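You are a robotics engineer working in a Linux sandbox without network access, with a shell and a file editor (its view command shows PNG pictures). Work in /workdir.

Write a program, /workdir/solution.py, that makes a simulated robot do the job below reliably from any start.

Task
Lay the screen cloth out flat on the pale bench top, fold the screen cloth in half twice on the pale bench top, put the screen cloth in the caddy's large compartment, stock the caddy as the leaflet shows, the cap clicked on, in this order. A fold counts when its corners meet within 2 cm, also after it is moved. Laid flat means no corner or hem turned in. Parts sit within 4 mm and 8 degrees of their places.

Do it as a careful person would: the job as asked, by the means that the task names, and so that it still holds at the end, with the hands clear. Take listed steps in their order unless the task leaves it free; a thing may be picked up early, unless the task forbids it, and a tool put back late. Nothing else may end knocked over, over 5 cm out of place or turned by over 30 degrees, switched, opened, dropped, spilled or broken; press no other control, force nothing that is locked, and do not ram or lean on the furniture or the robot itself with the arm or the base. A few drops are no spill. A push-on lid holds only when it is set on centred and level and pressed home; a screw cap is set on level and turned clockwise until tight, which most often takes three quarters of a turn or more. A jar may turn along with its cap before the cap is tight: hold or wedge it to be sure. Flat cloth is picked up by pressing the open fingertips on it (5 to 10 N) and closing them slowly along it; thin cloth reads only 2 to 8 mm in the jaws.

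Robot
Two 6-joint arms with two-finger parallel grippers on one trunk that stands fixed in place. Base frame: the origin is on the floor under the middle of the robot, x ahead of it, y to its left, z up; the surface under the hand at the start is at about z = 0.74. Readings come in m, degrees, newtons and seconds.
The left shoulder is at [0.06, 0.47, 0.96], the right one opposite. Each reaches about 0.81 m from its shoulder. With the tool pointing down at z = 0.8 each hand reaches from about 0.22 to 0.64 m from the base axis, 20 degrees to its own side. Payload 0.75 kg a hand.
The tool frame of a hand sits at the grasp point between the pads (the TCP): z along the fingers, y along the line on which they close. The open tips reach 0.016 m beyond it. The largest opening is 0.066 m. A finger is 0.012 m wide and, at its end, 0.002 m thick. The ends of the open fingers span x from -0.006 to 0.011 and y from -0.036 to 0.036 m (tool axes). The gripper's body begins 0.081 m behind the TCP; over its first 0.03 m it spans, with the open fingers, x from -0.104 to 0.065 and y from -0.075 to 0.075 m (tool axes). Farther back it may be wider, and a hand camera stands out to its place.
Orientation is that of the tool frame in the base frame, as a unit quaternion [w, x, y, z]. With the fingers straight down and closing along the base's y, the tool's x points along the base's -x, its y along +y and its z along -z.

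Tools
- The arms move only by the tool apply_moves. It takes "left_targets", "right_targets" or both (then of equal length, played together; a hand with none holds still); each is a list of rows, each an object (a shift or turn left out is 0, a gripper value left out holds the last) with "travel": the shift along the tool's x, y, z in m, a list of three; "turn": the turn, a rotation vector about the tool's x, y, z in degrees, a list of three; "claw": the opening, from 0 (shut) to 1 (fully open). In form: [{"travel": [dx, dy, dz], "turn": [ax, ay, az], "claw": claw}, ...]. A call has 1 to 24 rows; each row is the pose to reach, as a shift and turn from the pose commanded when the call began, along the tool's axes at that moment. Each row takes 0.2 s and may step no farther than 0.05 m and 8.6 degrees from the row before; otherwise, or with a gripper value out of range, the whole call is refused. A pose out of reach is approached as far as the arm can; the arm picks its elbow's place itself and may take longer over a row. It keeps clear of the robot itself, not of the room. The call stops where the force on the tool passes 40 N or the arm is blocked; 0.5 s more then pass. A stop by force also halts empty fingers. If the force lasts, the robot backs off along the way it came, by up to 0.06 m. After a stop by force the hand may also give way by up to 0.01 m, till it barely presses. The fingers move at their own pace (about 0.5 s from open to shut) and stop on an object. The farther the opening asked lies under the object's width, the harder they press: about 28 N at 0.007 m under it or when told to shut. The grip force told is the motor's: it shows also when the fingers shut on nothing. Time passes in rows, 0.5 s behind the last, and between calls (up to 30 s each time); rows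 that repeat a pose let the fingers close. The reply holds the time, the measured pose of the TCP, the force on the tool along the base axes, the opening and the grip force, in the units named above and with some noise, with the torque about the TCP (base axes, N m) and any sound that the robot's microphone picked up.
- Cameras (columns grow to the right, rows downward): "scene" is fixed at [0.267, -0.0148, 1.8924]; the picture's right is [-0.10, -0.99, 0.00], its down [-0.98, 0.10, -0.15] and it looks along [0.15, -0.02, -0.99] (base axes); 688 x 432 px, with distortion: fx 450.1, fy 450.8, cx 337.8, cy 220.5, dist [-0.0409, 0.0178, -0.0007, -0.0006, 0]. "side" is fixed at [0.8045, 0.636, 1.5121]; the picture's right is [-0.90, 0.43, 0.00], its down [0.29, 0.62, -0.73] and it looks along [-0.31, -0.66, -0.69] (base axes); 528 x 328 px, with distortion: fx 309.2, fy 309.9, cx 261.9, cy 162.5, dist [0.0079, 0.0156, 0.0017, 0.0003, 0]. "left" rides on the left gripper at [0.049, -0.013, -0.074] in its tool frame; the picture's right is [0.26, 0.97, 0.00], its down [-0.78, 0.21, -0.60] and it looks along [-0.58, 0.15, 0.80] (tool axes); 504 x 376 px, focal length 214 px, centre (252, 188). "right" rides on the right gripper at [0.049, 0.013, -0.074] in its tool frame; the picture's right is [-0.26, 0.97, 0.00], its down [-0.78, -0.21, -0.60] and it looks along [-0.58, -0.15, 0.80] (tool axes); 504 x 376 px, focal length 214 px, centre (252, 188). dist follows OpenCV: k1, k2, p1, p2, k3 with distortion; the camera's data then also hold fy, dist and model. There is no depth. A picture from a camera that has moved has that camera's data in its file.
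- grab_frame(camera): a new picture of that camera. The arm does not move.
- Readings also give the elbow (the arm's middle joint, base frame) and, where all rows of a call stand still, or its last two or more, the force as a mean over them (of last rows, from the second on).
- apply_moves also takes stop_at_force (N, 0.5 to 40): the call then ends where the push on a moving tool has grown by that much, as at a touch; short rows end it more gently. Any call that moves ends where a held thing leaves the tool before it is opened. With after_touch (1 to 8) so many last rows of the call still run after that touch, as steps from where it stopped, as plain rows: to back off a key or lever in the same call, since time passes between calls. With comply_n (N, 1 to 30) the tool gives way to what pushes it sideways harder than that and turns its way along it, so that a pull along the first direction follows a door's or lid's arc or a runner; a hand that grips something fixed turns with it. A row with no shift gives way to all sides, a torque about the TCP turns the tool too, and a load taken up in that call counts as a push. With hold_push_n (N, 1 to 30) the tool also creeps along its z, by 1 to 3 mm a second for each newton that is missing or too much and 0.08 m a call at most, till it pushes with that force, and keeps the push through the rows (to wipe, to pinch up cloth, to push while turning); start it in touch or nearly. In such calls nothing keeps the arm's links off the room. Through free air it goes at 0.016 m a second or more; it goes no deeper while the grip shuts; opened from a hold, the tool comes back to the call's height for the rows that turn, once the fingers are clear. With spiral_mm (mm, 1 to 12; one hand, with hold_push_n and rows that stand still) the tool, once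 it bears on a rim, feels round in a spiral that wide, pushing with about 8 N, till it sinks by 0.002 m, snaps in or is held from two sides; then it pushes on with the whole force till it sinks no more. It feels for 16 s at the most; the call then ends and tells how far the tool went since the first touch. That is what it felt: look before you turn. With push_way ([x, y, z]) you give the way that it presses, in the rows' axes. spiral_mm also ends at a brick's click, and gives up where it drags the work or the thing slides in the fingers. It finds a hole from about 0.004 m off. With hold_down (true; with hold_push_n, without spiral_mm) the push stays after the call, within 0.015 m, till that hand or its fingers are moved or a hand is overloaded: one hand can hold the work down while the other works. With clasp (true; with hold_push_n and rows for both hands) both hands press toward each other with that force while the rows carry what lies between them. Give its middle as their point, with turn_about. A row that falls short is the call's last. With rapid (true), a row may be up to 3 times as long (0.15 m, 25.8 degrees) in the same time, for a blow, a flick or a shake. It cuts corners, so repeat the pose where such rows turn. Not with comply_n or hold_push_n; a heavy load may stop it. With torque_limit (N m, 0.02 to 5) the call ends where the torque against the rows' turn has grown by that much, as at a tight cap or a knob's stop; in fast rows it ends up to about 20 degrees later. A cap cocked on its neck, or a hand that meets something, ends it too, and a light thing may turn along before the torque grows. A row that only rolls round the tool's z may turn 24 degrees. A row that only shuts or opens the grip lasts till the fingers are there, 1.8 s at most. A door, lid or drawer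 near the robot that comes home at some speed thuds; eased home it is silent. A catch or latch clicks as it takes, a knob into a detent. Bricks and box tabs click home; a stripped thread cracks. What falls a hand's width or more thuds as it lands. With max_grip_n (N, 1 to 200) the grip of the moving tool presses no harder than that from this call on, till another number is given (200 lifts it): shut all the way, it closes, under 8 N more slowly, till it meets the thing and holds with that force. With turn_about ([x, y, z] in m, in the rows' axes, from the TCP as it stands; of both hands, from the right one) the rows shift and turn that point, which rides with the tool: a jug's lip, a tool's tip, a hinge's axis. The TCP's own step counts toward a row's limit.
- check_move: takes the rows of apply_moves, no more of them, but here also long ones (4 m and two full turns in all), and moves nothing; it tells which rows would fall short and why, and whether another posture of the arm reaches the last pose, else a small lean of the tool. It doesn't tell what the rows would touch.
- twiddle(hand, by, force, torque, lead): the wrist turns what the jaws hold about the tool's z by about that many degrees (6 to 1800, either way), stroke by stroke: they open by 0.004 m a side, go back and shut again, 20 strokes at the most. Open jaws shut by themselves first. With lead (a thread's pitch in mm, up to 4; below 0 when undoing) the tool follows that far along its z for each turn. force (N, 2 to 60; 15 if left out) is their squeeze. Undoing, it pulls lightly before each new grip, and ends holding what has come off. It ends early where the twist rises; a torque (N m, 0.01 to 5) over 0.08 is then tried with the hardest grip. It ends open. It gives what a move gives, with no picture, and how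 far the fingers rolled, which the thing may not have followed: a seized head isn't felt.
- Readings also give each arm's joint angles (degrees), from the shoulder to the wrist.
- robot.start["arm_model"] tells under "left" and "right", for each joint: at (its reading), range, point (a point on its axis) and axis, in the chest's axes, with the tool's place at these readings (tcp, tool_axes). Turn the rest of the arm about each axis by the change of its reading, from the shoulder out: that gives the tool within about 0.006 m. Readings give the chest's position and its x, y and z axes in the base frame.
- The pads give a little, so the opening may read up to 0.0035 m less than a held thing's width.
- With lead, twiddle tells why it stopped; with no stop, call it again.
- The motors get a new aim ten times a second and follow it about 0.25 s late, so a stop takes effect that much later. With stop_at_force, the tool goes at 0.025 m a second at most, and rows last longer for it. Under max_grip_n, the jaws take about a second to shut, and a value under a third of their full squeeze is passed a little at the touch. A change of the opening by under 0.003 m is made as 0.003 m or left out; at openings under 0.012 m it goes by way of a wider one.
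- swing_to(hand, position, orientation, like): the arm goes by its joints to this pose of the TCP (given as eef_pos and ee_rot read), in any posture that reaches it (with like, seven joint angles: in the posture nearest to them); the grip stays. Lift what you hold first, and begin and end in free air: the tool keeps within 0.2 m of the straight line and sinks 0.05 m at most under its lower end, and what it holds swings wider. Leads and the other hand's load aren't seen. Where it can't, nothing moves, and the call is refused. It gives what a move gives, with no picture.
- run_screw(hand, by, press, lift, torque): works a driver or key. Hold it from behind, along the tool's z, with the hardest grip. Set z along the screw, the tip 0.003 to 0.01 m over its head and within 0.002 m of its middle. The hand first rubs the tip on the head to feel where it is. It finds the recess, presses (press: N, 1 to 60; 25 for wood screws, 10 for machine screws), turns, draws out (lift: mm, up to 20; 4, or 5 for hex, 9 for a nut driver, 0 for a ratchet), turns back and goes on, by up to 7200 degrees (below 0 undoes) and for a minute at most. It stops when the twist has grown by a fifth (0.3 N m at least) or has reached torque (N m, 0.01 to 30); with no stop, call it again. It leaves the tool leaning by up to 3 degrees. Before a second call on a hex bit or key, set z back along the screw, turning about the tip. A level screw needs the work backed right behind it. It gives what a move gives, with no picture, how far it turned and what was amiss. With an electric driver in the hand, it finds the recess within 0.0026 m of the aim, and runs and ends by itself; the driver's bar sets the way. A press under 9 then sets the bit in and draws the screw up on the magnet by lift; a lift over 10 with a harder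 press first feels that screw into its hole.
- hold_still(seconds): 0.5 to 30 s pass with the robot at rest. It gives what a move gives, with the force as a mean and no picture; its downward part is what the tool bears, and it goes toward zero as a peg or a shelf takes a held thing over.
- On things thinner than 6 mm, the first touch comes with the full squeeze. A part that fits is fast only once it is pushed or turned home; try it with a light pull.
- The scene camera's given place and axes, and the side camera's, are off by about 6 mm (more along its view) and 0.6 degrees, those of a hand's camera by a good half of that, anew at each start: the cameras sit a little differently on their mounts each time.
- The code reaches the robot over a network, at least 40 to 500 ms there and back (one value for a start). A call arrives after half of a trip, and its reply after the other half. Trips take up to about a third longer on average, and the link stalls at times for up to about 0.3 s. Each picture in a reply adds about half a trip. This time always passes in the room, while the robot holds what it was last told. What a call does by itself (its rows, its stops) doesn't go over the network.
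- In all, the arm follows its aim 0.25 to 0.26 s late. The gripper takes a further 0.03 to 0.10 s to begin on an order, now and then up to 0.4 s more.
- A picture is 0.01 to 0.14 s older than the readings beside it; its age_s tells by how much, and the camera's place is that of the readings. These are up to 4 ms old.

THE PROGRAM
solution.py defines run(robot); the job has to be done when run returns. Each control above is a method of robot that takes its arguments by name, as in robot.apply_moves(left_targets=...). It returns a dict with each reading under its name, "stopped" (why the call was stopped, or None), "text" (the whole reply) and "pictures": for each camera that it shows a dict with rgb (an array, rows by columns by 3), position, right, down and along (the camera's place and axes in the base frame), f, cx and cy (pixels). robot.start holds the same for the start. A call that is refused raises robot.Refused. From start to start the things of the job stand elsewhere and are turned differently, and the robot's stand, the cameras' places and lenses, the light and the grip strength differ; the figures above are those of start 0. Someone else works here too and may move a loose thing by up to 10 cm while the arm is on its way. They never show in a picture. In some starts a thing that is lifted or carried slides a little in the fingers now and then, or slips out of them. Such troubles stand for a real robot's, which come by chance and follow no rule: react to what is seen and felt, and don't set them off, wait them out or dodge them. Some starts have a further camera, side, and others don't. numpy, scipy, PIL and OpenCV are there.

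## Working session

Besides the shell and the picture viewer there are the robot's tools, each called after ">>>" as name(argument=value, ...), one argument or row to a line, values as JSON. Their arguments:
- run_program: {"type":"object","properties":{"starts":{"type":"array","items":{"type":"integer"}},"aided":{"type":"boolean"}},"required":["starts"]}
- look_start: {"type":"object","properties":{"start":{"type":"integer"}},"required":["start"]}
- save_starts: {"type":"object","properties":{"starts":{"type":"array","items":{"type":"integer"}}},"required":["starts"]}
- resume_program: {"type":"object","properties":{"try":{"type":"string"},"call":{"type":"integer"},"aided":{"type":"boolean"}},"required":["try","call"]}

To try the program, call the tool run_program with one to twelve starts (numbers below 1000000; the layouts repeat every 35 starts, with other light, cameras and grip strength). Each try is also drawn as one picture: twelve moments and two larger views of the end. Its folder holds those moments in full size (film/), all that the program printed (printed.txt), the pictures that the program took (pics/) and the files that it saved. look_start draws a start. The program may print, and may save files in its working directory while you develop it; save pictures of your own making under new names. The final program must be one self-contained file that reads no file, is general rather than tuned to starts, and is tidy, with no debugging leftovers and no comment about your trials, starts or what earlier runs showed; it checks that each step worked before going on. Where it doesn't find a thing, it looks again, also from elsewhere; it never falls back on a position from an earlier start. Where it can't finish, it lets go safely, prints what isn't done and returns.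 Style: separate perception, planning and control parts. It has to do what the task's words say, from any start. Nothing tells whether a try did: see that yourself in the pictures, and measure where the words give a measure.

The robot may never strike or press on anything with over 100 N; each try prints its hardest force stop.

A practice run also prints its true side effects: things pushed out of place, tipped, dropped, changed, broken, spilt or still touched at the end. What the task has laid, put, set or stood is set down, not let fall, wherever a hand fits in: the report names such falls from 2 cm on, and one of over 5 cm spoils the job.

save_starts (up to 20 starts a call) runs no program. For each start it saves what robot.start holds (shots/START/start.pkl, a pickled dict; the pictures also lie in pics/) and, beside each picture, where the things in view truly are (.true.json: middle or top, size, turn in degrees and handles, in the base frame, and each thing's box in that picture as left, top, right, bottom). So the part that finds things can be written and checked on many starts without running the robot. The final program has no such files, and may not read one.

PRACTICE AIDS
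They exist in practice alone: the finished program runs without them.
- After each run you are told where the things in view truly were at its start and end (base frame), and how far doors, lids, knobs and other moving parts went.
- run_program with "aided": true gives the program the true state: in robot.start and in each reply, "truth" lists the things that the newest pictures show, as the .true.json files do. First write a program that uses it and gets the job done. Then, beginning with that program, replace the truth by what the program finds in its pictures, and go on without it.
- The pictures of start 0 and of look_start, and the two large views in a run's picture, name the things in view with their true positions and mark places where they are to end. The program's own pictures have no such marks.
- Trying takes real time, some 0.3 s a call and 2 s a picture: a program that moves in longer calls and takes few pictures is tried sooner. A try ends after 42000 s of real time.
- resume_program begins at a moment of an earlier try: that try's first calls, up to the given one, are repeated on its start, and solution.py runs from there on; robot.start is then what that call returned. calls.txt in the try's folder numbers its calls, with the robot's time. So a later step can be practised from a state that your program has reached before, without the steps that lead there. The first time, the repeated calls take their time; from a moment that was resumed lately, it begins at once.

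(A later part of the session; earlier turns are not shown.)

```bash
cd /workdir/dev; python3 sum6.py 084
```

```text
41 | FLAT@654 FLAT@734 F1+10 F2+14>14 C+17 AGAIN@889 FLAT@1914 FLAT@2046 F1-44
43 | FLAT@424 FLAT@480 F1+4 F2-15>14 FLAT@1387 FLAT@1440 F1+6 F2-167>167 FLAT@1757 FLAT@1833 F1+6 F2-240>240
44 | FLAT@637 FLAT@718 F1+7 F2+10>10 C+10 AGAIN@860 FLAT@1256 FLAT@1368 F1-29
46 | FLAT@635 FLAT@696 F1+12 F2+21>20 C+18 AGAIN@852 FLAT@1265 FLAT@1325 F1+5 F2+14>13 C+16 ALL STOCKED@2019
47 | FLAT@643 FLAT@727 F1+8 F2+19>19 C+17 AGAIN@876 FLAT@1824 FLAT@1878 F1+12 F2+13>12 C+14
48 | FLAT@649 FLAT@703 F1+13 F2+16>17 C+18 AGAIN@849 FLAT@1380 FLAT@1432 F1+6 F2-138>138
50 | FLAT@694 FLAT@776 F1-22 FLAT@2026 FLAT@2081 F1+19 F2+26>26 C+27
51 | FLAT@1410 FLAT@1490 F1+6 F2-61>61 FLAT@2020 FLAT@2079 F1+5 F2+14>14 C+14
56 | FLAT@1500 FLAT@1555 F1+16 F2-25>22
59 | FLAT@933 FLAT@996 F1-10 FLAT@2056 FLAT@2121 F1-4
64 | FLAT@984 FLAT@1067 F1+12 F2+16>17 C+18 ALL STOCKED@1653
67 | FLAT@892 FLAT@954 F1+8 F2-48>48
```

```bash
cd /workdir/dev; cat sum6.py; echo ------; cat t12.py; echo -----; cat dbg.py; ls /workdir; wc -l /workdir/src/*
```

```text
# whole history: sum6.py RUN [v]
import sys,glob,re
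V=len(sys.argv)>2
for d in sorted(glob.glob('/workdir/runs/%s_start*'%sys.argv[1]),key=lambda s:int(s.split('start')[1])):
    out=[]; act=''; gap=[]
    if V and d.split('start')[1] not in sys.argv[2:] and sys.argv[2]!='v': continue
    for l in open(d+'/log.txt'):
        if re.match(r'\S*(Error|Trouble|Mishap)',l): out.append(l.strip()[:70])
        m=re.match(r'\[(\d+) t(\d+)\] (.*)',l)
        if not m: continue
        r=m[3]
        if r.startswith('DID'):
            w=r.split(); act+={'shallow':'S','deep':'D','strip':'1:','pull':'p','slide':'sl'}.get(w[1],w[1])+(w[2][0] if w[1] in('shallow','deep') else '')
        elif k:=re.match('MISHAP (fold it in half again|fold it in half|put it in the caddy) (.*)',r):
            if 'does not lie' not in k[2]: out.append('X%s(%s)'%({21:'F2',15:'F1',19:'C'}[len(k[1])],k[2][-28:]))
        elif r.startswith('MISHAP'): act+='X'
        elif (k:=re.match(r'f(\d+) area ([\d.]+) .*miss \[(.*)\] *(FLAT)?',r)):
            a=float(k[2])
            if V: out.append('%s%s%.0f%s%s'%('#%s:'%k[1] if int(k[1])%10==0 else '',act,100*a,'/%.0f'%max(map(float,k[3].split(','))) if a>0.9 else '','F' if k[4] else ''))
            act=''
        elif r.startswith('LAYERS'): gap.append(re.search(r'max (\d+)',r)[1])
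        elif k:=re.match(r'f\d+ corners .* gaps \[(.*)\] open',r): g=sorted(map(int,k[1].split(',')))
        elif k:=re.match('STEP (.*) (True|False)',r):
            n={'lay':'FLAT','put':'C'}.get(k[1][:3],'F2' if 'again' in k[1] else 'F1')
            out.append('%s@%s'%(n,m[2]) if n=='FLAT' else '%s%s%s'%(n,'+' if k[2]=='True' else '-',g[1] if n=='F1' else '>'.join(gap))); gap=[]
        elif r.startswith(('AGAIN','ALL STOCKED','END')): out.append(r[:60]+'@'+m[2])
    print(d.split('start')[1],'|',' '.join(out))
------
class Enough(Exception): pass
FILM+=['ridge']; CAP_T=2000
ORDER=[None]
def f1(rig,bench):
    for w in (45,-45):
        F=bench.cloth.full_corners(); c=F[(F@direction(w)).argmax()]
        if plan:=plan_stroke(rig.errors,bench,c): stroke(rig,*plan); log('DID k',mm(c)); look_at_cloth(rig,bench)
    pull_out_pleats(rig,bench); log('STEP lay2 True')
    grips=needed(plan_first_fold(rig.errors,bench))[0]; key,tw=bar_between(grips); F=tc()
    r=np.argsort(F[:,:2]@direction(key[3])); f=lambda i:F[i,:2]@direction(key[3]+90); o=sorted(r[:2],key=f)+sorted(r[2:],key=f)   # Lb Lt Rb Rt
    ORDER[0]=[o[3],o[2],o[0],o[1]]; fold_once(rig,bench)
def mid_hook(bench): layers(bench,ORDER[0])
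def q(k):
    def g(bench):
        if LAST[0] is not bench.cloth: layers(bench,ORDER[0])
        LAST[0]=bench.cloth; return OLD[k][2](bench)
    return g
OLD=list(CLOTH_STEPS); LAST=[None]
for k in (1,2,3): CLOTH_STEPS[k]=(OLD[k][0],f1 if k==1 else OLD[k][1],q(k))
_spread=spread_once
def spread_once(rig,*a):
    if rig.reply['t']>CAP_T: raise Enough()
    return _spread(rig,*a)
_handle=handle
def handle(rig,*a):
    if rig.reply['t']>CAP_T+200: raise Enough()
    return _handle(rig,*a)
def run(robot):
    rig=begin(robot)
    try:
        bench=find_bench(rig,get_ready(rig)); checkpoint(rig,'ready')
        for part in PARTS: search(rig,bench,part)
        put_cloth_away(rig,bench,[])
        if rig.reply['t']<1200: log('AGAIN'); put_cloth_away(rig,bench,[])
        stock_caddy(rig,bench); log('ALL STOCKED')
    except Exception: log(traceback.format_exc())
    log('real',time.time()-T0)
-----
import pickle, time, os, traceback
from PIL import Image
np.set_printoptions(precision=4, suppress=True, linewidth=250)
T0=time.time(); NP=[0]; RIG=[None]; TRUTH={}
def mm(a): return np.round(1000*np.asarray(a,float),1).tolist()
def log(*a):
    r=RIG[0]
    with open('log.txt','a') as f: print('[%d t%.0f]'%(r.robot.n,r.reply['t']) if r else '',*a,file=f)
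def thing(rig,name): return TRUTH.get(name)
def true_part(rig,part):
    t=TRUTH.get(part.name)
    return 'TRUE(%s foot %.1f tilt %s%s)'%(mm(t['centre'][:2]),1000*t['foot_top_z'][0],t['tilt'],'' if t['n']==rig.robot.n else ' old') if t else 'TRUE?'
def shot(view,tag,pieces=(),k=1):
    im=np.ascontiguousarray(np.clip(view.rgb,0,255).astype(np.uint8))
    for P,c in pieces: cv2.polylines(im,[cv2.convexHull((view.project(P).clip(-2000,2000)*16).astype(np.int32))],True,(255,0,255),1,cv2.LINE_AA,4)
    Image.fromarray(im).save('s%03d_%s.jpg'%(RIG[0].robot.n,tag),quality=92)
def pack(v): return dict(rgb=np.clip(v.rgb+0.5,0,255).astype(np.uint8),place=v.pose.place,axes=v.pose.axes,focal=v.focal,centre=v.centre,dist=v.distortion,hidden=v.hidden)
def state(rig):
    return dict(scene=(rig.scene_pose.place,rig.scene_pose.axes),arms={s:dict(e=a.errors.values,cmd=(a.command.place,a.command.axes),aim=a.aim,way=a.way,trim=a.trim,opening=a.opening) for s,a in rig.arms.items()})
def load_state(rig,name):
    d=pickle.load(open(name,'rb')); rig.scene_pose=Pose(*d['scene'])
    for s,a in rig.arms.items():
        v=d['arms'][s]; a.errors.values=v['e']; a.command=Pose(*v['cmd']); a.aim=v['aim']; a.way=v['way']; a.trim=v['trim']; a.opening=v['opening']; a.in_step=True
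    rig.robot.n=d['n']; return d
class Counted:
    def __init__(s,robot,base=0): s._r=robot; s.n=base; s.start=robot.start; s.Refused=robot.Refused; s.note(robot.start)
    def note(s,r):
        for t in r.get('truth') or []: TRUTH[t['name']]={**t,'n':s.n}
    def __getattr__(s,k):
        f=getattr(s._r,k)
        def g(**kw):
            r=f(**kw); s.n+=1; s.note(r); L=r['text'].split('\n'); i=[j for j,l in enumerate(L) if l.startswith('chest axes')]
            note=[l for l in L[i[0]+1:] if not l.startswith('stops so far')] if i else []
            if note or r.get('stopped'): log('NOTE',k,' | '.join(note)[:400],'STOPPED',r.get('stopped'),{a:b for a,b in r.items() if 'sound' in a or 'hear' in a})
            return r
        return g
def begin(robot,path=None):
    rig=RIG[0]=Rig(Counted(robot))
    if path: rig.extra=load_state(rig,'/workdir/runs/'+path)
    return rig
def checkpoint(rig,name,**extra):
    rig.take(rig.robot.hold_still(seconds=0.5))
    pickle.dump({**state(rig),'n':rig.robot.n,**extra},open(name+'.pkl','wb')); log('CHECKPOINT',name,'real %.0f'%(time.time()-T0))
def top_view(view,marks=(),lo=(0.2,-0.6),hi=(0.75,0.5),cell=0.0015,outline=None):
    g=Grid(np.array(lo),np.array(hi),cell); im=np.clip(cv2.remap(view.rgb.astype(np.float32),g.pixels(view),None,cv2.INTER_CUBIC),0,255).astype(np.uint8)
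    if outline is not None: cv2.polylines(im,[(g.index(outline.points)[:,::-1]*16).astype(np.int32)],True,(0,0,255),1,cv2.LINE_AA,4)
    for k,m in enumerate(marks):
        p=tuple(int(v) for v in g.index(np.array(m))[::-1]); cv2.circle(im,p,3,(255,0,0),1); cv2.putText(im,str(k),(p[0]+4,p[1]-4),0,.4,(255,0,0),1)
    return im
def top(rig,tag,view=None,extra=(),**kw):
    view=view or rig.look('scene'); c=TRUTH.get('screen cloth') or {}
    Image.fromarray(top_view(view,list(c.get('own_corners',[]))+list(extra),**kw)).save('s%03d_%s_top.jpg'%(rig.robot.n,tag),quality=92)
    return view
def keep(view,tag,h=None):
    rig=RIG[0]; d=dict(view=pack(view),truth={k:v for k,v in TRUTH.items()},n=rig.robot.n)
    if h is not None:
        hand=h.arm.pose; g=h.held.carried(h.grip,hand)
        d.update(part=h.part.name,side=h.side,hand=(hand.place,hand.axes),guess=(g.foot,g.axis),width=h.arm.width,seated=[p.name for p in h.bench.seated],caddy=(h.bench.caddy.middle,h.bench.caddy.yaw))
    pickle.dump(d,open('k%03d_%s.pkl'%(rig.robot.n,tag),'wb'))
def tc():
    t=TRUTH.get('screen cloth'); return np.array(t['own_corners'])
def clog(tag):
    t=TRUTH.get('screen cloth')
    if t: C=tc(); log(tag,'corners',np.round(C*1000).astype(int).tolist(),'gaps',np.round(1000*length(C[:,None]-C[None])[np.triu_indices(4,1)]).astype(int).tolist(),'open',t['lies_open'],'top',t['top_z'],'' if t['n']==RIG[0].robot.n else 'old')
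def csnap(scene,bench,tag,extra=()):
    rig=RIG[0]; o=bench.cloth; clog(tag)
    if o is None: return
    l,b=o.sides(); log(tag,'area %.3f'%(o.area/CLOTH_SIDE**2),'sides',mm(l),'bulge',mm(b),'miss',mm(-o.depth(o.full_corners())),'FLAT' if lies_flat(o) else '')
    top(rig,tag,scene,lo=bench.place(-0.02,1.04),hi=bench.place(0.46,0.08),cell=0.0016)
    pickle.dump(dict(view=pack(scene),outline=o.points,truth=dict(TRUTH),held=np.array(extra),corner=bench.corner,tray=(bench.tray.middle,bench.tray.yaw),caddy=(bench.caddy.middle,bench.caddy.yaw)),open('c%03d_%s.pkl'%(rig.robot.n,tag),'wb'))
FILM=[]
def film(rig,tag,cams):
    if tag in FILM:
        for c in cams:
            try: shot(rig.look(c),tag+'_'+c[0])
            except rig.robot.Refused: pass
        clog(tag)
def rejoin(robot,path,n):
    rig=begin(robot,path); rig.robot.n=n
    for s in SIDES: rig.arms[s].lost_command(); rig.arms[s].opening=rig.arms[s].width; rig.resume(s)
    return rig
SNAPS=itertools.count()
def stage_hook(rig,bench,k): checkpoint(rig,'st%d_%d'%(k,rig.robot.n+1),faces=bench.fold_faces)
def layers(bench,order):
    C=tc()*1000; m,inw=bench.cloth.side_facing(bench.fold_faces); m=m*1000; rt=np.array([inw[1],-inw[0]])
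    log('LAYERS u',np.round((C[order,:2]-m)@inw).astype(int),'v',np.round((C[order,:2]-m)@rt).astype(int),'z',np.round(C[order,2]-740).astype(int),'max %.0f'%length(C[:,None]-C[None]).max(),'top',TRUTH['screen cloth']['top_z'],'share %.2f'%(4*bench.cloth.share),mm(bench.cloth.box()))
def layer_order():
    C=tc(); r=np.argsort(C[:,1]); R=sorted(r[:2],key=lambda i:C[i,2]); L=sorted(r[2:],key=lambda i:C[i,2]); return [R[1],R[0],L[0],L[1]]
def mid_hook(bench): pass
dev
pics
runs
shots
solution.py
src
src_ctx16
src_ctx17
start0
view
    28 /workdir/src/00_head.py
   289 /workdir/src/10_geometry.py
    76 /workdir/src/20_percept_base.py
   200 /workdir/src/21_calibration.py
   175 /workdir/src/22_cloth_view.py
   339 /workdir/src/23_things_view.py
   159 /workdir/src/24_bench.py
    84 /workdir/src/30_plan_base.py
   211 /workdir/src/31_plan_hands.py
   209 /workdir/src/32_plan_parts.py
   258 /workdir/src/33_plan_cloth.py
   137 /workdir/src/34_plan_folds.py
   273 /workdir/src/50_control.py
   158 /workdir/src/51_cloth_skills.py
   221 /workdir/src/52_part_skills.py
    35 /workdir/src/60_setup.py
   168 /workdir/src/62_part_jobs.py
   193 /workdir/src/63_cloth_jobs.py
    78 /workdir/src/64_fold_jobs.py
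    42 /workdir/src/70_run.py
  3333 total
```

```bash
cd /workdir/src; cat 64_fold_jobs.py 63_cloth_jobs.py 70_run.py
```

```text
# ======================================================================================
# The job: folding the cloth and putting it in the caddy
# ======================================================================================

def fold_once(rig, bench):
    grips, paths, way = needed(plan_first_fold(rig.errors, bench))
    pinch(rig, grips)
    follow(rig, paths)
    slip_out(rig, SIDES)
    bench.fold_faces = direction(way)


def fold_again(rig, bench):
    first, grips, paths, way = needed(plan_second_fold(rig.errors, bench))
    pinch(rig, {"left": first}, RIDGE_LIFT)
    rig.move("left", grips["left"].above(RIDGE_LIFT), speed=0.06)
    take_ridge(rig, "right", grips["right"])
    film(rig, "both", ["side"])  #D
    follow(rig, paths)
    slip_out(rig, SIDES)
    bench.fold_faces = direction(way)
    look_at_cloth(rig, bench)
    mid_hook(bench)  #D
    if lies_folded(bench.cloth, 2, leeway=0.01):
        draw_by_spine(rig, bench, UP_TO_CADDY)


def draw_by_spine(rig, bench, stations):
    closing, path = needed(plan_spine_draw(rig.errors["right"], bench, stations))
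    scoop(rig, "right", closing)
    follow(rig, {"right": path})
    slip_out(rig, ["right"])
    rig.move("right", rig.arms["right"].goal.shifted(UP * (SAFE_Z - rig.arms["right"].goal.tip[2])))
    bench.fold_faces = direction(bench.caddy.yaw - 90)


def put_in_caddy(rig, bench):
    draw_by_spine(rig, bench, INTO_CADDY)


def lies_in_caddy(bench, leeway=0.0):
    return lies_folded(bench.cloth, 2, leeway) and bench.compartment().beside(bench.cloth.points).max() < 0.004


CLOTH_STEPS = [     # what is to be done, how, and what shows that it is done
    ("lay the cloth out flat", lay_flat, lambda bench: lies_flat(bench.cloth, CURL)),
    ("fold it in half", fold_once, lambda bench: lies_folded(bench.cloth, 1)),
    ("fold it in half again", fold_again, lambda bench: lies_folded(bench.cloth, 2) and lies_clear(bench)),
    ("put it in the caddy", put_in_caddy, lies_in_caddy)]


def put_cloth_away(rig, bench, done):
    """Go through the steps on the cloth, noting them in a list. A step that fails is tried again
    if the cloth still lies as before; otherwise the work on the cloth begins anew."""
    look_at_cloth(rig, bench)
    failures = in_a_row = 0
    while len(done) < len(CLOTH_STEPS):
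        name, step, shows = CLOTH_STEPS[len(done)]
        try:
            step(rig, bench)
            look_at_cloth(rig, bench)
            log('STEP', name, shows(bench), mm(bench.cloth.box()))  #D
            if not shows(bench):
                raise Mishap("the cloth does not lie as it should")
            done.append(name)
            in_a_row = 0
            stage_hook(rig, bench, len(done))  #D
        except Mishap as mishap:
            log('MISHAP', name, mishap)  #D
            put_down_anyhow(rig, bench)
            look_at_cloth(rig, bench)
            failures, in_a_row = failures + 1, in_a_row + 1
            if failures > 16:
                raise Trouble(mishap)
            if done and (in_a_row > 2 or not CLOTH_STEPS[len(done) - 1][2](bench)):
                done.clear()


# ======================================================================================
# The job: the cloth
# ======================================================================================

def hang_up(rig, bench, grips):
    """Lift the cloth by two pinches and pull it taut. Give the bar's key, the hands' twists and the ways to lay it down:
    it has to trail on the side of the hands on which it lay, or else the hem between them would be turned in."""
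    paths, key = raising_bar(rig.errors, bench, grips)
    start, twists = bar_between(grips)
    beyond = (bench.cloth.middle - start[:2]) @ direction(start[3] + 90)
    pinch(rig, grips)
    follow(rig, paths)
    key = stretch(rig, key, twists)
    clog('hang')  #D
    return key, twists, TOWARDS if key[4] < 0.33 and beyond > 0 else AWAY


def needed(plan):
    if plan is None:
        raise Mishap("the hands have no way to do that with the cloth")
    return plan


def stretch_and_lay(rig, bench, grips):
    """Hang the cloth up by two tips and lay it down; give the places where it was let go."""
    key, twists, ways = hang_up(rig, bench, grips)
    hang = 0.26 if abs(key[4] - HEM_GAP) < 0.03 else 0.21 if key[4] > 0.33 else 0.29
    follow(rig, needed(plan_bar_lay(rig.errors, bench, key, twists, Trail(paying_out(hang), sheet_shape(key[4], hang), ways)))[0])
    log('DID shallow', 'towards' if ways is TOWARDS else 'away', 'gap %.0f' % (1000 * key[4]))  #D
    return release(rig, SIDES)


def lay_smoothly(rig, bench, grips, last_held, turn_over):
    """Hang the cloth up by two pinches well inside a hem, and lay it down so that the flap beyond them falls outwards;
    or lay it down the other way, on its face."""
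    hidden = np.clip(CLOTH_SIDE * (1 - bench.cloth.share), 0, 0.05)
    held_before = (cdist([grip.place for grip in grips.values()], last_held) < 0.09).any(1).all()
    flap, hang = DEEP_INSET - DEEP_OPENING / 2 + (0.6 if held_before else 0.15) * hidden, CLOTH_SIDE - DEEP_INSET - DEEP_OPENING / 2
    key, twists, ways = hang_up(rig, bench, grips)
    if turn_over:
        trail = Trail(paying_out(hang), sheet_shape(key[4], hang), AWAY if ways is TOWARDS else TOWARDS)
    else:
        steps = np.subtract(paying_out(hang, flap + 0.017) + [(0, flap + 0.008)], [0.7 * flap, 0])
        trail = Trail([*steps, (0, 0.008)], sheet_shape(key[4], hang + 0.01, flap + 0.05), ways)
    follow(rig, needed(plan_bar_lay(rig.errors, bench, key, twists, trail))[0])
    log('DID', 'Flip' if turn_over else 'deep', 'towards' if ways is TOWARDS else 'away', 'gap %.0f flap %.0f' % (1000 * key[4], 1000 * flap))  #D
    return release(rig, SIDES)


def hang_and_lay(rig, grips, paths):
    pinch(rig, grips)
    follow(rig, paths)
    log('DID strip')  #D
    return release(rig, list(grips))


def pull_out_pleats(rig, bench):
    """Pull the cloth taut along its slack lines. A line that does not give ends in a hem that is turned in."""
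    in_vain = []
    for _ in range(6):
        before = bench.cloth
        if before.share < 0.55 or not (pull := plan_pull(rig.errors, bench, in_vain)):
            return
        draw_along(rig, *pull[1:])
        log('DID pull', mm(pull[0]))  #D
        look_at_cloth(rig, bench)
        along = unit(pull[0][1] - pull[0][0])
        if bench.cloth.spread(along) < before.spread(along) + 0.0006:
            in_vain.append(pull[0])


def stroke_corners(rig, bench):
    """Stroke each corner that falls short by a little, for as long as that brings it out."""
    in_vain = [bench.cloth.middle]
    for _ in range(8):
        before, corners = bench.cloth, bench.cloth.full_corners()
        lacks = -before.depth(corners)
        corners = corners[(lacks > 0.0062) & (lacks < 0.03) & (cdist(corners, in_vain).min(1) > 0.1)]
        if before.share < 0.93 or not len(corners):
            return
        if plan := plan_stroke(rig.errors, bench, corners[0]):
            stroke(rig, *plan)
            log('DID k', mm(corners[0]))  #D
            look_at_cloth(rig, bench)
        if bench.cloth.depth(corners[0]) < before.depth(corners[0]) + 0.0025:
            in_vain.append(corners[0])


def smooth(rig, bench):
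    """Mend what can be mended without lifting the cloth."""
    pull_out_pleats(rig, bench)
    slide_clear(rig, bench)
    stroke_corners(rig, bench)


def slide_clear(rig, bench):
    """Draw a cloth that is all but flat off the bench's edge and off the things beside it."""
    for _ in range(2):
        if bench.cloth.share > 0.9 and not lies_clear(bench) and (slide := plan_slide(rig.errors, bench)):
            draw_along(rig, *slide[1:])
            log('DID slide')  #D
            look_at_cloth(rig, bench)


def lies_clear(bench):
    return room_at(bench, bench.cloth.points).min() > 0.001


def look_at_cloth(rig, bench):
    """See how the cloth lies. If it is not on the bench it may cling to a hand: open each over the bench and look again."""
    clear_room(rig, bench)
    for side in SIDES:
        if bench.cloth is None:
            rig.fetch(side, over_work_area(rig.arms[side].errors, bench, SAFE_Z + 0.15), rig.arms[side].opening)
            rig.move(side, over_work_area(rig.arms[side].errors, bench, BENCH_Z + 0.07))
            rig.grip({side: FULL_OPENING})
            clear_room(rig, bench)
    if bench.cloth is None:
        raise Trouble("the cloth cannot be found")
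    csnap(bench.scene, bench, 'f%d' % next(SNAPS))  #D


@dataclass
class Progress:
    """How the spreading has gone of late."""
    last_held: np.ndarray       # places on the cloth that are not to be taken next
    mishaps: int = 0
    stalls: int = 0             # lays in a row after which the cloth was still doubled
    near_misses: int = 0        # lays in a row after which it was all but flat
    leeway: float = 0.0         # for its corners; it grows when they alone keep falling short

    def note_lay(self, held, cloth):
        self.last_held, self.mishaps = held, 0
        self.stalls = self.stalls + 1 if cloth.share < 0.55 else 0
        self.near_misses = self.near_misses % 2 + (cloth.share > 0.92 and not lies_flat(cloth, self.leeway))
        if lies_flat(cloth, TUCK) and not lies_flat(cloth, self.leeway):
            self.near_misses, self.leeway = 2, min(self.leeway + CURL / 4, CURL)


def closed_corners(bench):
    """The corners of a folded cloth's outline that are not corners of the cloth itself."""
    if bench.fold_faces is None:
        return np.zeros((0, 2))
    corners, quartered = bench.cloth.points[bench.cloth.corners()], bench.cloth.share < 0.33
    openness = corners @ direction(heading(bench.fold_faces) + (135 if quartered else 180))
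    return corners[np.argsort(openness)[:3 if quartered else 2]]


def spread_once(rig, bench, progress):
    """Lift the cloth and lay it down again, in the best way that it offers; give the places where it was let go.
    If it is all but flat and stays so, a corner is tucked under: then it is turned over, so that the corner can be stroked out."""
    held, turn_over = progress.last_held, progress.near_misses == 2
    if grips := plan_deep_hold(rig.errors, bench, held, progress.mishaps):
        held = lay_smoothly(rig, bench, grips, held, turn_over)
        look_at_cloth(rig, bench)
        if not turn_over:
            smooth(rig, bench)
        return held
    if grips := plan_two_hands(rig.errors, bench, held, 0.007 * (max(progress.stalls - 2, 0) % 4)):
        held = stretch_and_lay(rig, bench, grips)
    elif plan := plan_one_hand(rig.errors, bench, held, progress.mishaps):
        held = hang_and_lay(rig, *plan)
    elif bench.berth < 0.15:
        bench.berth += 0.06
    else:
        raise Trouble("no hand can get at the cloth")
    look_at_cloth(rig, bench)
    if lies_flat(bench.cloth, TUCK) or bench.cloth.share > 0.88 and bench.cloth.depth(bench.cloth.frame()).min() > -0.011:
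        smooth(rig, bench)
    return held


def lay_flat(rig, bench, attempts=45):
    """Work on the cloth till it lies flat where the hands can fold it."""
    progress = Progress(closed_corners(bench))
    if bench.cloth.share > 0.8:
        smooth(rig, bench)
    for _ in range(attempts):
        if lies_flat(bench.cloth, progress.leeway) and lies_clear(bench) and plan_first_fold(rig.errors, bench):
            return
        try:
            progress.note_lay(spread_once(rig, bench, progress), bench.cloth)
        except Mishap as mishap:
            log('MISHAP', mishap)  #D
            progress.mishaps += 1
            if progress.mishaps > 2:
                progress.last_held = np.array([arm.pose.tip[:2] for arm in rig.arms.values()])
            put_down_anyhow(rig, bench)
            look_at_cloth(rig, bench)
    if not lies_flat(bench.cloth, CURL):
        raise Trouble("the cloth could not be laid out flat")


# ======================================================================================
# The job: from start to end
# ======================================================================================

def still_to_do(bench, done):
    """What is not done, in words."""
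    return ([name for name, _, _ in CLOTH_STEPS if name not in done]
            + [f"put the {part.name} in its place" for part in STOCKING_ORDER if not bench or part not in bench.seated])


def wind_down(rig, bench):
    """Set down whatever is still held and take the hands away."""
    try:
        if bench:
            put_down_anyhow(rig, bench)
        rig.stow(*SIDES)
    except Trouble as trouble:
        print(f"The hands could not be taken away: {trouble}.")


def run(robot):
    rig, bench, done = Rig(robot), None, []
    rig = begin(robot)  #D
    try:
        bench = find_bench(rig, get_ready(rig))
        checkpoint(rig, 'ready')  #D
        for part in PARTS:
            search(rig, bench, part)
        put_cloth_away(rig, bench, done)
        stock_caddy(rig, bench)
        look_at_cloth(rig, bench)
        if not lies_in_caddy(bench, leeway=0.003):
            done.pop()
    except Trouble as trouble:
        log('TROUBLE', traceback.format_exc())  #D
        print(f"Stopped: {trouble}.")
        wind_down(rig, bench)
    left = still_to_do(bench, done)
    log('END', left, 'real %.0f' % (time.time() - T0))  #D
    print(f"Not done: {'; '.join(left)}." if left else "The job is done.")
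```

```bash
cd /workdir/src; cat 51_cloth_skills.py 34_plan_folds.py
```

```text
# ======================================================================================
# Control: pinching, stretching and laying the cloth
# ======================================================================================

CLOTH_HELD = 0.0009               # shut fingers read less than this when they are empty
FOUR_LAYERS = 0.0024              # and more than this with the twice folded cloth between them
LET_GO = 0.032                    # at a smaller opening the cloth clings to the fingers


def follow(rig, paths, **options):
    """Follow paths with hands that hold the cloth."""
    stopped = rig.play(paths, **options)["stopped"]
    if stopped or any(rig.arms[side].width < CLOTH_HELD for side in paths):
        raise Mishap(f"the cloth is not in the fingers, or the hand was stopped: {stopped}")


def close_slowly(rig, grips):
    """Shut the fingers over rows that all but stand still, so that they move at the rows' pace."""
    rows = max(8, round(max(grip.opening for grip in grips.values()) / 0.0055))
    rig.play({side: [rig.arms[side].goal.shifted(UP * 0.0002 * (row % 2)) for row in range(rows + 3)] for side in grips},
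             {side: np.linspace(grip.opening, 0, rows + 1)[1:] for side, grip in grips.items()})


def check_hold(rig, sides, least=CLOTH_HELD):
    log('hold', [rig.arms[side].width for side in sides])  #D
    if any(rig.arms[side].width < least for side in sides):
        raise Mishap("the fingers have not caught the cloth")


def bear_down(rig, sides, depth):
    """Press on the bench by aiming about so far below where it holds the fingertips up; less far where the arm is stiffer."""
    give = {side: np.clip((length((rig.arms[side].goal.tip - SHOULDER[side])[:2]) / 0.58) ** 2, 0.55, 1.15) for side in sides}
    for _ in range(3):
        lacks = {side: depth * give[side] - rig.arms[side].held_up for side in sides}
        if max(lacks.values()) < 0.002:
            return
        if rig.play({side: [rig.arms[side].goal.shifted(-UP * lack * share) for share in (0.4, 0.8, 1, 1)] for side, lack in lacks.items()})["stopped"]:
            break
        log('bear', {s: (mm(a.pose.tip - a.goal.tip), mm(a.pose.tip[2] - BENCH_Z), a.force.round().tolist()) for s, a in rig.arms.items() if s in sides})  #D
    raise Mishap("the fingers do not bear on the bench as they should")


def lift_off(rig, sides, height=0.035, opening=None):
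    rig.glide({side: rig.arms[side].goal.shifted(UP * (height + rig.arms[side].held_up)) for side in sides}, 0.1,
              opening and {side: opening for side in sides})


def come_down(rig, grips, heights=(0.012, 0.007, 0.003, 0.001)):
    """Bring the hands over the places of some pinches, and down till they all but touch."""
    rig.travel({side: grip.hovering(rig.arms[side].errors) for side, grip in grips.items()}, openings={side: grip.opening for side, grip in grips.items()})
    stopped = rig.glide({side: grip.above(0.018) for side, grip in grips.items()}, 0.2, max_grip_n=200)["stopped"]
    if stopped or any(length(rig.arms[side].pose.tip - rig.arms[side].goal.tip) > 0.012 for side in grips):
        raise Mishap("a hand met something on its way to the cloth")
    rig.play({side: [grip.above(height) for height in heights] for side, grip in grips.items()})


def pinch(rig, grips, lift=0.035):
    """Press the open fingertips on the cloth, close them slowly, and lift a little.
    A hand that has missed the cloth before may have touched it with one finger only: it is rolled a little, each way in turn."""
    come_down(rig, {side: replace(grip, roll=(0, 2.5, -2.5)[rig.arms[side].misses % 3]) for side, grip in grips.items()})
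    bear_down(rig, grips, 0.009 + 0.004 * any(rig.arms[side].misses for side in grips))
    close_slowly(rig, grips)
    log('pinched', {side: (mm(grip.place), round(grip.yaw), grip.tilt, rig.arms[side].width, mm(rig.arms[side].pose.tip - grip.above(0).tip), round(float(rig.arms[side].force[2])), rig.arms[side].misses) for side, grip in grips.items()})  #D
    arms = [rig.arms[side] for side in grips]
    for arm in arms:
        arm.misses = arm.misses + 1 if arm.width < CLOTH_HELD else 0
    if any(arm.misses for arm in arms):
        lift_off(rig, grips, lift, LET_GO)
        raise Mishap("the fingers have not caught the cloth")
    lift_off(rig, grips, lift)
    check_hold(rig, grips)


def take_ridge(rig, side, grip):
    """Close the fingers on the ridge that the other hand has drawn."""
    rig.travel({side: beside_ridge(rig.errors[side], grip)}, openings={side: grip.opening})
    rig.move(side, grip.above(0.06))
    film(rig, "ridge", [side, "side"])  #D
    rig.move(side, grip.above(0.01), speed=0.08)
    close_slowly(rig, {side: grip})
    check_hold(rig, SIDES)


def scoop(rig, side, poses):
    """Take the folded cloth by its spine with a slanted hand, going through these poses as the fingers close."""
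    rig.travel({side: poses[0].shifted(UP * 0.14)}, openings={side: SCOOP_WIDTHS[0]})
    rig.move(side, poses[0].shifted(UP * 0.017))
    rig.play({side: [poses[0].shifted(UP * height) for height in (0.009, 0.004, 0.001, 0)] + poses + poses[-1:] * 2},
             {side: np.r_[[SCOOP_WIDTHS[0]] * 4, SCOOP_WIDTHS]})
    check_hold(rig, [side], FOUR_LAYERS)


def stretch(rig, key, twists):
    """Draw the hands apart till the cloth between them is taut; give the bar's key then."""
    gap = lambda: length(rig.arms["left"].pose.tip - rig.arms["right"].pose.tip)
    while key[4] < 0.42:
        wider = key + [0, 0, 0, 0, 0.014]
        paths = bar_paths(rig.errors, [key, wider], twists)
        if paths is None:
            break
        follow(rig, paths)
        key = wider
        if key[4] - gap() > 0.006:
            break
    log('taut', mm(gap()), mm(key[4]), [rig.arms[side].width for side in SIDES])  #D
    return np.r_[key[:4], gap() - 0.002]


def draw_along(rig, presses, shifts):
    """Press on the cloth at two places and shift them: apart, to take out the pleats between, or both the same way."""
    come_down(rig, presses)
    bear_down(rig, presses, 0.007)
    goals = {side: rig.arms[side].goal for side in shifts}
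    rig.play({side: straight(goal, goal.shifted(np.r_[shifts[side], 0]), count=12) for side, goal in goals.items()})
    log('swept', {s: (a.width, mm(a.goal.tip[:2]), mm(a.pose.tip - a.goal.tip), a.force.round().tolist()) for s, a in rig.arms.items()})  #D
    lift_off(rig, shifts)


def stroke(rig, side, start, poses, openings):
    come_down(rig, {side: start})
    bear_down(rig, [side], 0.007)
    sunk = rig.arms[side].goal.tip - start.above(0).tip
    rig.play({side: [pose.shifted(sunk) for pose in poses]}, {side: openings})
    film(rig, 'stroke', [side])  #D
    lift_off(rig, [side])


def release(rig, sides):
    """Let go of the cloth and lift the hands clear of it; give the places where they were."""
    places = np.array([rig.arms[side].pose.tip[:2] for side in sides])
    if any(rig.arms[side].opening < LET_GO for side in sides):
        rig.grip({side: LET_GO for side in sides}, rows=2)
    rig.glide({side: rig.arms[side].goal.shifted(UP * 0.05) for side in sides}, speed=0.12)
    return places


def slip_out(rig, sides):
    """Let go with slanted hands: draw the lower fingers out from under the cloth before lifting them."""
    rig.grip({side: LET_GO for side in sides}, rows=2)
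    rig.glide({side: slipped_out(rig.arms[side].goal) for side in sides}, speed=0.12)


def put_down_anyhow(rig, bench):
    """After a mishap, lower whatever of the cloth is still held on to the bench and let go."""
    for side in SIDES:
        if not rig.arms[side].in_step:
            rig.resume(side)
    held = [side for side in SIDES if rig.arms[side].opening < 0.01 and rig.arms[side].width > CLOTH_HELD]
    if len(held) == 1 and rig.arms[held[0]].pose.tip[2] > SAFE_Z:
        arm = rig.arms[held[0]]
        rig.stow(*(side for side in SIDES if side not in held))
        rig.travel({arm.side: over_work_area(arm.errors, bench, arm.pose.tip[2])})
        rig.move(arm.side, over_work_area(arm.errors, bench, BENCH_Z + 0.05))
    elif held:
        rig.glide({side: rig.arms[side].goal.shifted(UP * min(BENCH_Z + 0.05 - rig.arms[side].goal.tip[2], 0)) for side in held})
    rig.grip({side: 0.05 for side in SIDES}, rows=2)


# ======================================================================================
# Planning: folding the cloth and taking it to the caddy
#
# For each fold both hands lift the cloth by the ends of the line on which it is to
# fold, so that the halves hang side by side, and lay it down trailing.
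# ======================================================================================

FOLD_HANG, SPINE_HANG = 0.129, 0.126          # how far the cloth hangs below the fingertips in the first and the second fold
RIDGE_LIFT, RIDGE_DRAWS = 0.015, (0.035, 0.026) # how high and how far the doubled cloth is drawn, so that it rises in a ridge
RIDGE_SPAN = 0.115                            # between the hands on that ridge
DOUBLED_SHAPE = [(0.045, 0.12), (0.02, 0.147), (-0.135, 0.147), (-0.135, -0.147), (0.02, -0.147), (0.045, -0.12)]      # with room to draw it
SCOOP_WIDTHS = np.linspace(0.05, 0, 11)
# Stations of the hand that draws the folded cloth: how far to the left of the compartment's middle, how high, how far rolled
UP_TO_CADDY = [(0.23, 0.045, 45), (0.2, 0.013, 45)]
INTO_CADDY = [(0.11, 0.06, 45), (-0.03, 0.055, 45), (-0.058, 0.02, 32)]


def ways_about(best, ways):
    return {way: ((way - best) / 18) ** 2 for way in ways}


def drawing_out(hang):
    """Ways back from the end, and heights, along which a doubled cloth is drawn over the bench, taut, before it is lowered."""
    return [(hang + 0.095, hang + 0.012), (hang + 0.03, hang - 0.018), (0.088, hang - 0.034), (0.042, 0.058), (0.0, 0.012)]


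def slipped_out(pose):
    return pose.shifted(-0.05 * pose.axes[:, 2])


def tipping_over(path, way, angle):
    """The path with the hand tipping over towards the heading way as it sinks, so that the fold in its fingers lies down."""
    shares = [np.clip((BENCH_Z + 0.1 - pose.tip[2]) / 0.08, 0, 1) for pose in path]
    turn = np.radians(angle) * np.r_[direction(way + 90), 0]
    return [Pose.with_tip(pose.tip, turn_matrix(share * turn) @ pose.axes) for pose, share in zip(path, shares)]


def tipped_far(errors, paths, way, solids):
    """The paths with each hand tipping over as far as it can."""
    for side in SIDES[::-1]:
        for angle in range(45, 0, -5):
            option = {**paths, side: tipping_over(paths[side], way, angle)}
            whole = {hand: [*path, path[-1], slipped_out(path[-1])] for hand, path in option.items()}
            if all(reach_left(errors[side], pose) > 1 for pose in whole[side]) and paths_clear(whole, solids):
                paths = option
                log('tipped', side, angle)  #D
                break
    return paths


def plan_hang_and_lay(errors, bench, grips, lifted, trail, tilts=(0, 0)):
    """Paths that raise the cloth by two pinches, lifted so high already, and lay it down on a trail; and their heading."""
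    key, twists = bar_between(grips, lifted)
    top = np.r_[key[:2], BENCH_Z + trail.steps[0][1] + 0.033, key[3:]]
    rising = bar_paths(errors, [key, top], twists, tilts)
    if paths_clear(rising, bench.solids()) and (lay := plan_bar_lay(errors, bench, top, twists, trail, tilts)):
        laying = tipped_far(errors, *lay, bench.solids())
        return {side: rising[side] + laying[side] for side in SIDES}, lay[1]
    return None


def second_fold_strain(bench, ends, way):
    """What it costs the hands to get at the line of the second fold, if the first is laid down at these places."""
    left, right = (lean_to_reach(side, at_height(ends - back * direction(way), BENCH_Z)) for side, back in zip(SIDES, (0, 0.085)))
    room = np.min([solid.beside(ends + 0.09 * direction(way)) for solid in TRUNK + bench.standing()], axis=0)
    return sum(np.maximum(excess, 0) ** 2 for excess in ((left - 8) / 6, (right + 5) / 5, (0.11 - room) / 0.01))


def plan_first_fold(errors, bench):
    """Pinches at the two ends of a middle line of the flat cloth, paths that lay it down doubled, and their heading.
    It is laid aslant, so that both hands can get at the line of the second fold."""
    frame, options = bench.cloth.frame(), []
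    middles = (frame + np.roll(frame, 1, 0)) / 2
    for ends in middles[[[0, 2], [2, 0], [1, 3], [3, 1]]]:
        along = unit(ends[1] - ends[0])
        spots = [Spot(end + 0.014 * way, heading(along), 0, 0.04) for end, way in zip(ends, (along, -along))]
        options += itertools.islice(pinch_pairs(errors, spots, bench.solids()), 4)
    trail = Trail(drawing_out(FOLD_HANG), DOUBLED_SHAPE, ways_about(145, range(130, 171, 8)), partial(second_fold_strain, bench))
    for grips in sorted(options, key=lambda grips: sum(grip.cost for grip in grips.values())):
        if lay := plan_hang_and_lay(errors, bench, grips, 0.035, trail):
            return grips, *lay
    return None


def beside_ridge(errors, grip):
    """From where the right hand comes to the ridge, past the left one."""
    return replace(grip, place=grip.place + 0.12 * direction(grip.yaw - 90)).hovering(errors)


def spine_grips(errors, bench, fold, inward):
    """The ways to take the line of the second fold, best first: the left hand's pinch by the first fold,
    and both hands' grips on the ridge that it has drawn. The hands lean apart to make room."""
    yaw, solids = heading(inward), bench.solids()
    for draw, roll, tilt in itertools.product(RIDGE_DRAWS, (0, -10), (30, 35, 25, 40, 45)):
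        first = Pinch(fold + 0.015 * inward, yaw, tilt, 0.046)
        drawn = first.place - draw * inward
        grips = {"left": replace(first, place=drawn), "right": Pinch(drawn + RIDGE_SPAN * inward, yaw, tilt - 37, 0.04, roll=roll)}
        if (first.possible(errors["left"], solids) and all(grip.possible(errors[side], solids) for side, grip in grips.items())
                and transit({"left": grips["left"].above(RIDGE_LIFT), "right": stowed("right")},
                            {"right": beside_ridge(errors["right"], grips["right"])}, 0.25)):
            yield first, grips


def plan_second_fold(errors, bench):
    """The left hand's pinch, both hands' grips on the ridge, paths that lay the cloth down with its spine
    towards the caddy, and their heading."""
    near = bench.corner[0] + 0.18, max(bench.caddy.middle[1] + 0.29, -0.08)
    trail = Trail(drawing_out(SPINE_HANG), sheet_shape(0.125, 0.135), ways_about(-100, range(-131, -90, 8)),
                  lambda ends, _: (length(ends - near) / 0.08) ** 2)
    for first, grips in spine_grips(errors, bench, *bench.cloth.side_facing(bench.fold_faces)):
        if lay := plan_hang_and_lay(errors, bench, grips, RIDGE_LIFT, trail, [grip.tilt for grip in grips.values()]):
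            log('F2 plan', mm(first.place), round(first.yaw), [g.tilt for g in grips.values()], [mm(p[-1].tip[:2]) for p in lay[0].values()], lay[1])  #D
            return first, grips, *lay
    return None


def slanted(place, height, way, roll):
    """The key for a hand that draws the cloth towards the heading way, rolled so that its fingers point back along it."""
    return [*place, BENCH_Z + height, way + 90, 0, -roll]


def plan_spine_draw(errors, bench, stations):
    """The poses in which the closing fingers take the middle of the spine, the lower one sliding under it, and a path
    that draws the cloth through the stations. It never hangs free, and the drag evens out its layers."""
    middle, inward = bench.cloth.side_facing(bench.fold_faces)
    spine, way, box = middle - bench.cloth.depth(middle)[0] * inward, heading(-inward), bench.compartment()
    for roll in (45, 40, 35, 30, 25):
        closing = [slanted(spine + (0.024 - out) * inward, max(0.003 + up, 0.007), way, roll)
                   for out, up in np.outer(SCOOP_WIDTHS / 2, direction(roll))]
        keys = [slanted(box.place((0, across)), height, box.yaw - 90, min(roll, most)) for across, height, most in stations]
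        paths = [hand_path(errors, rows) for rows in (closing, filled_in([closing[-1], slanted(spine, 0.05, way, roll), *keys]))]
        if all(paths_clear({errors.side: path}, bench.solids(), 0.002) for path in paths):
            log('carry plan', mm(spine), round(way), roll)  #D
            return paths
    return None
```

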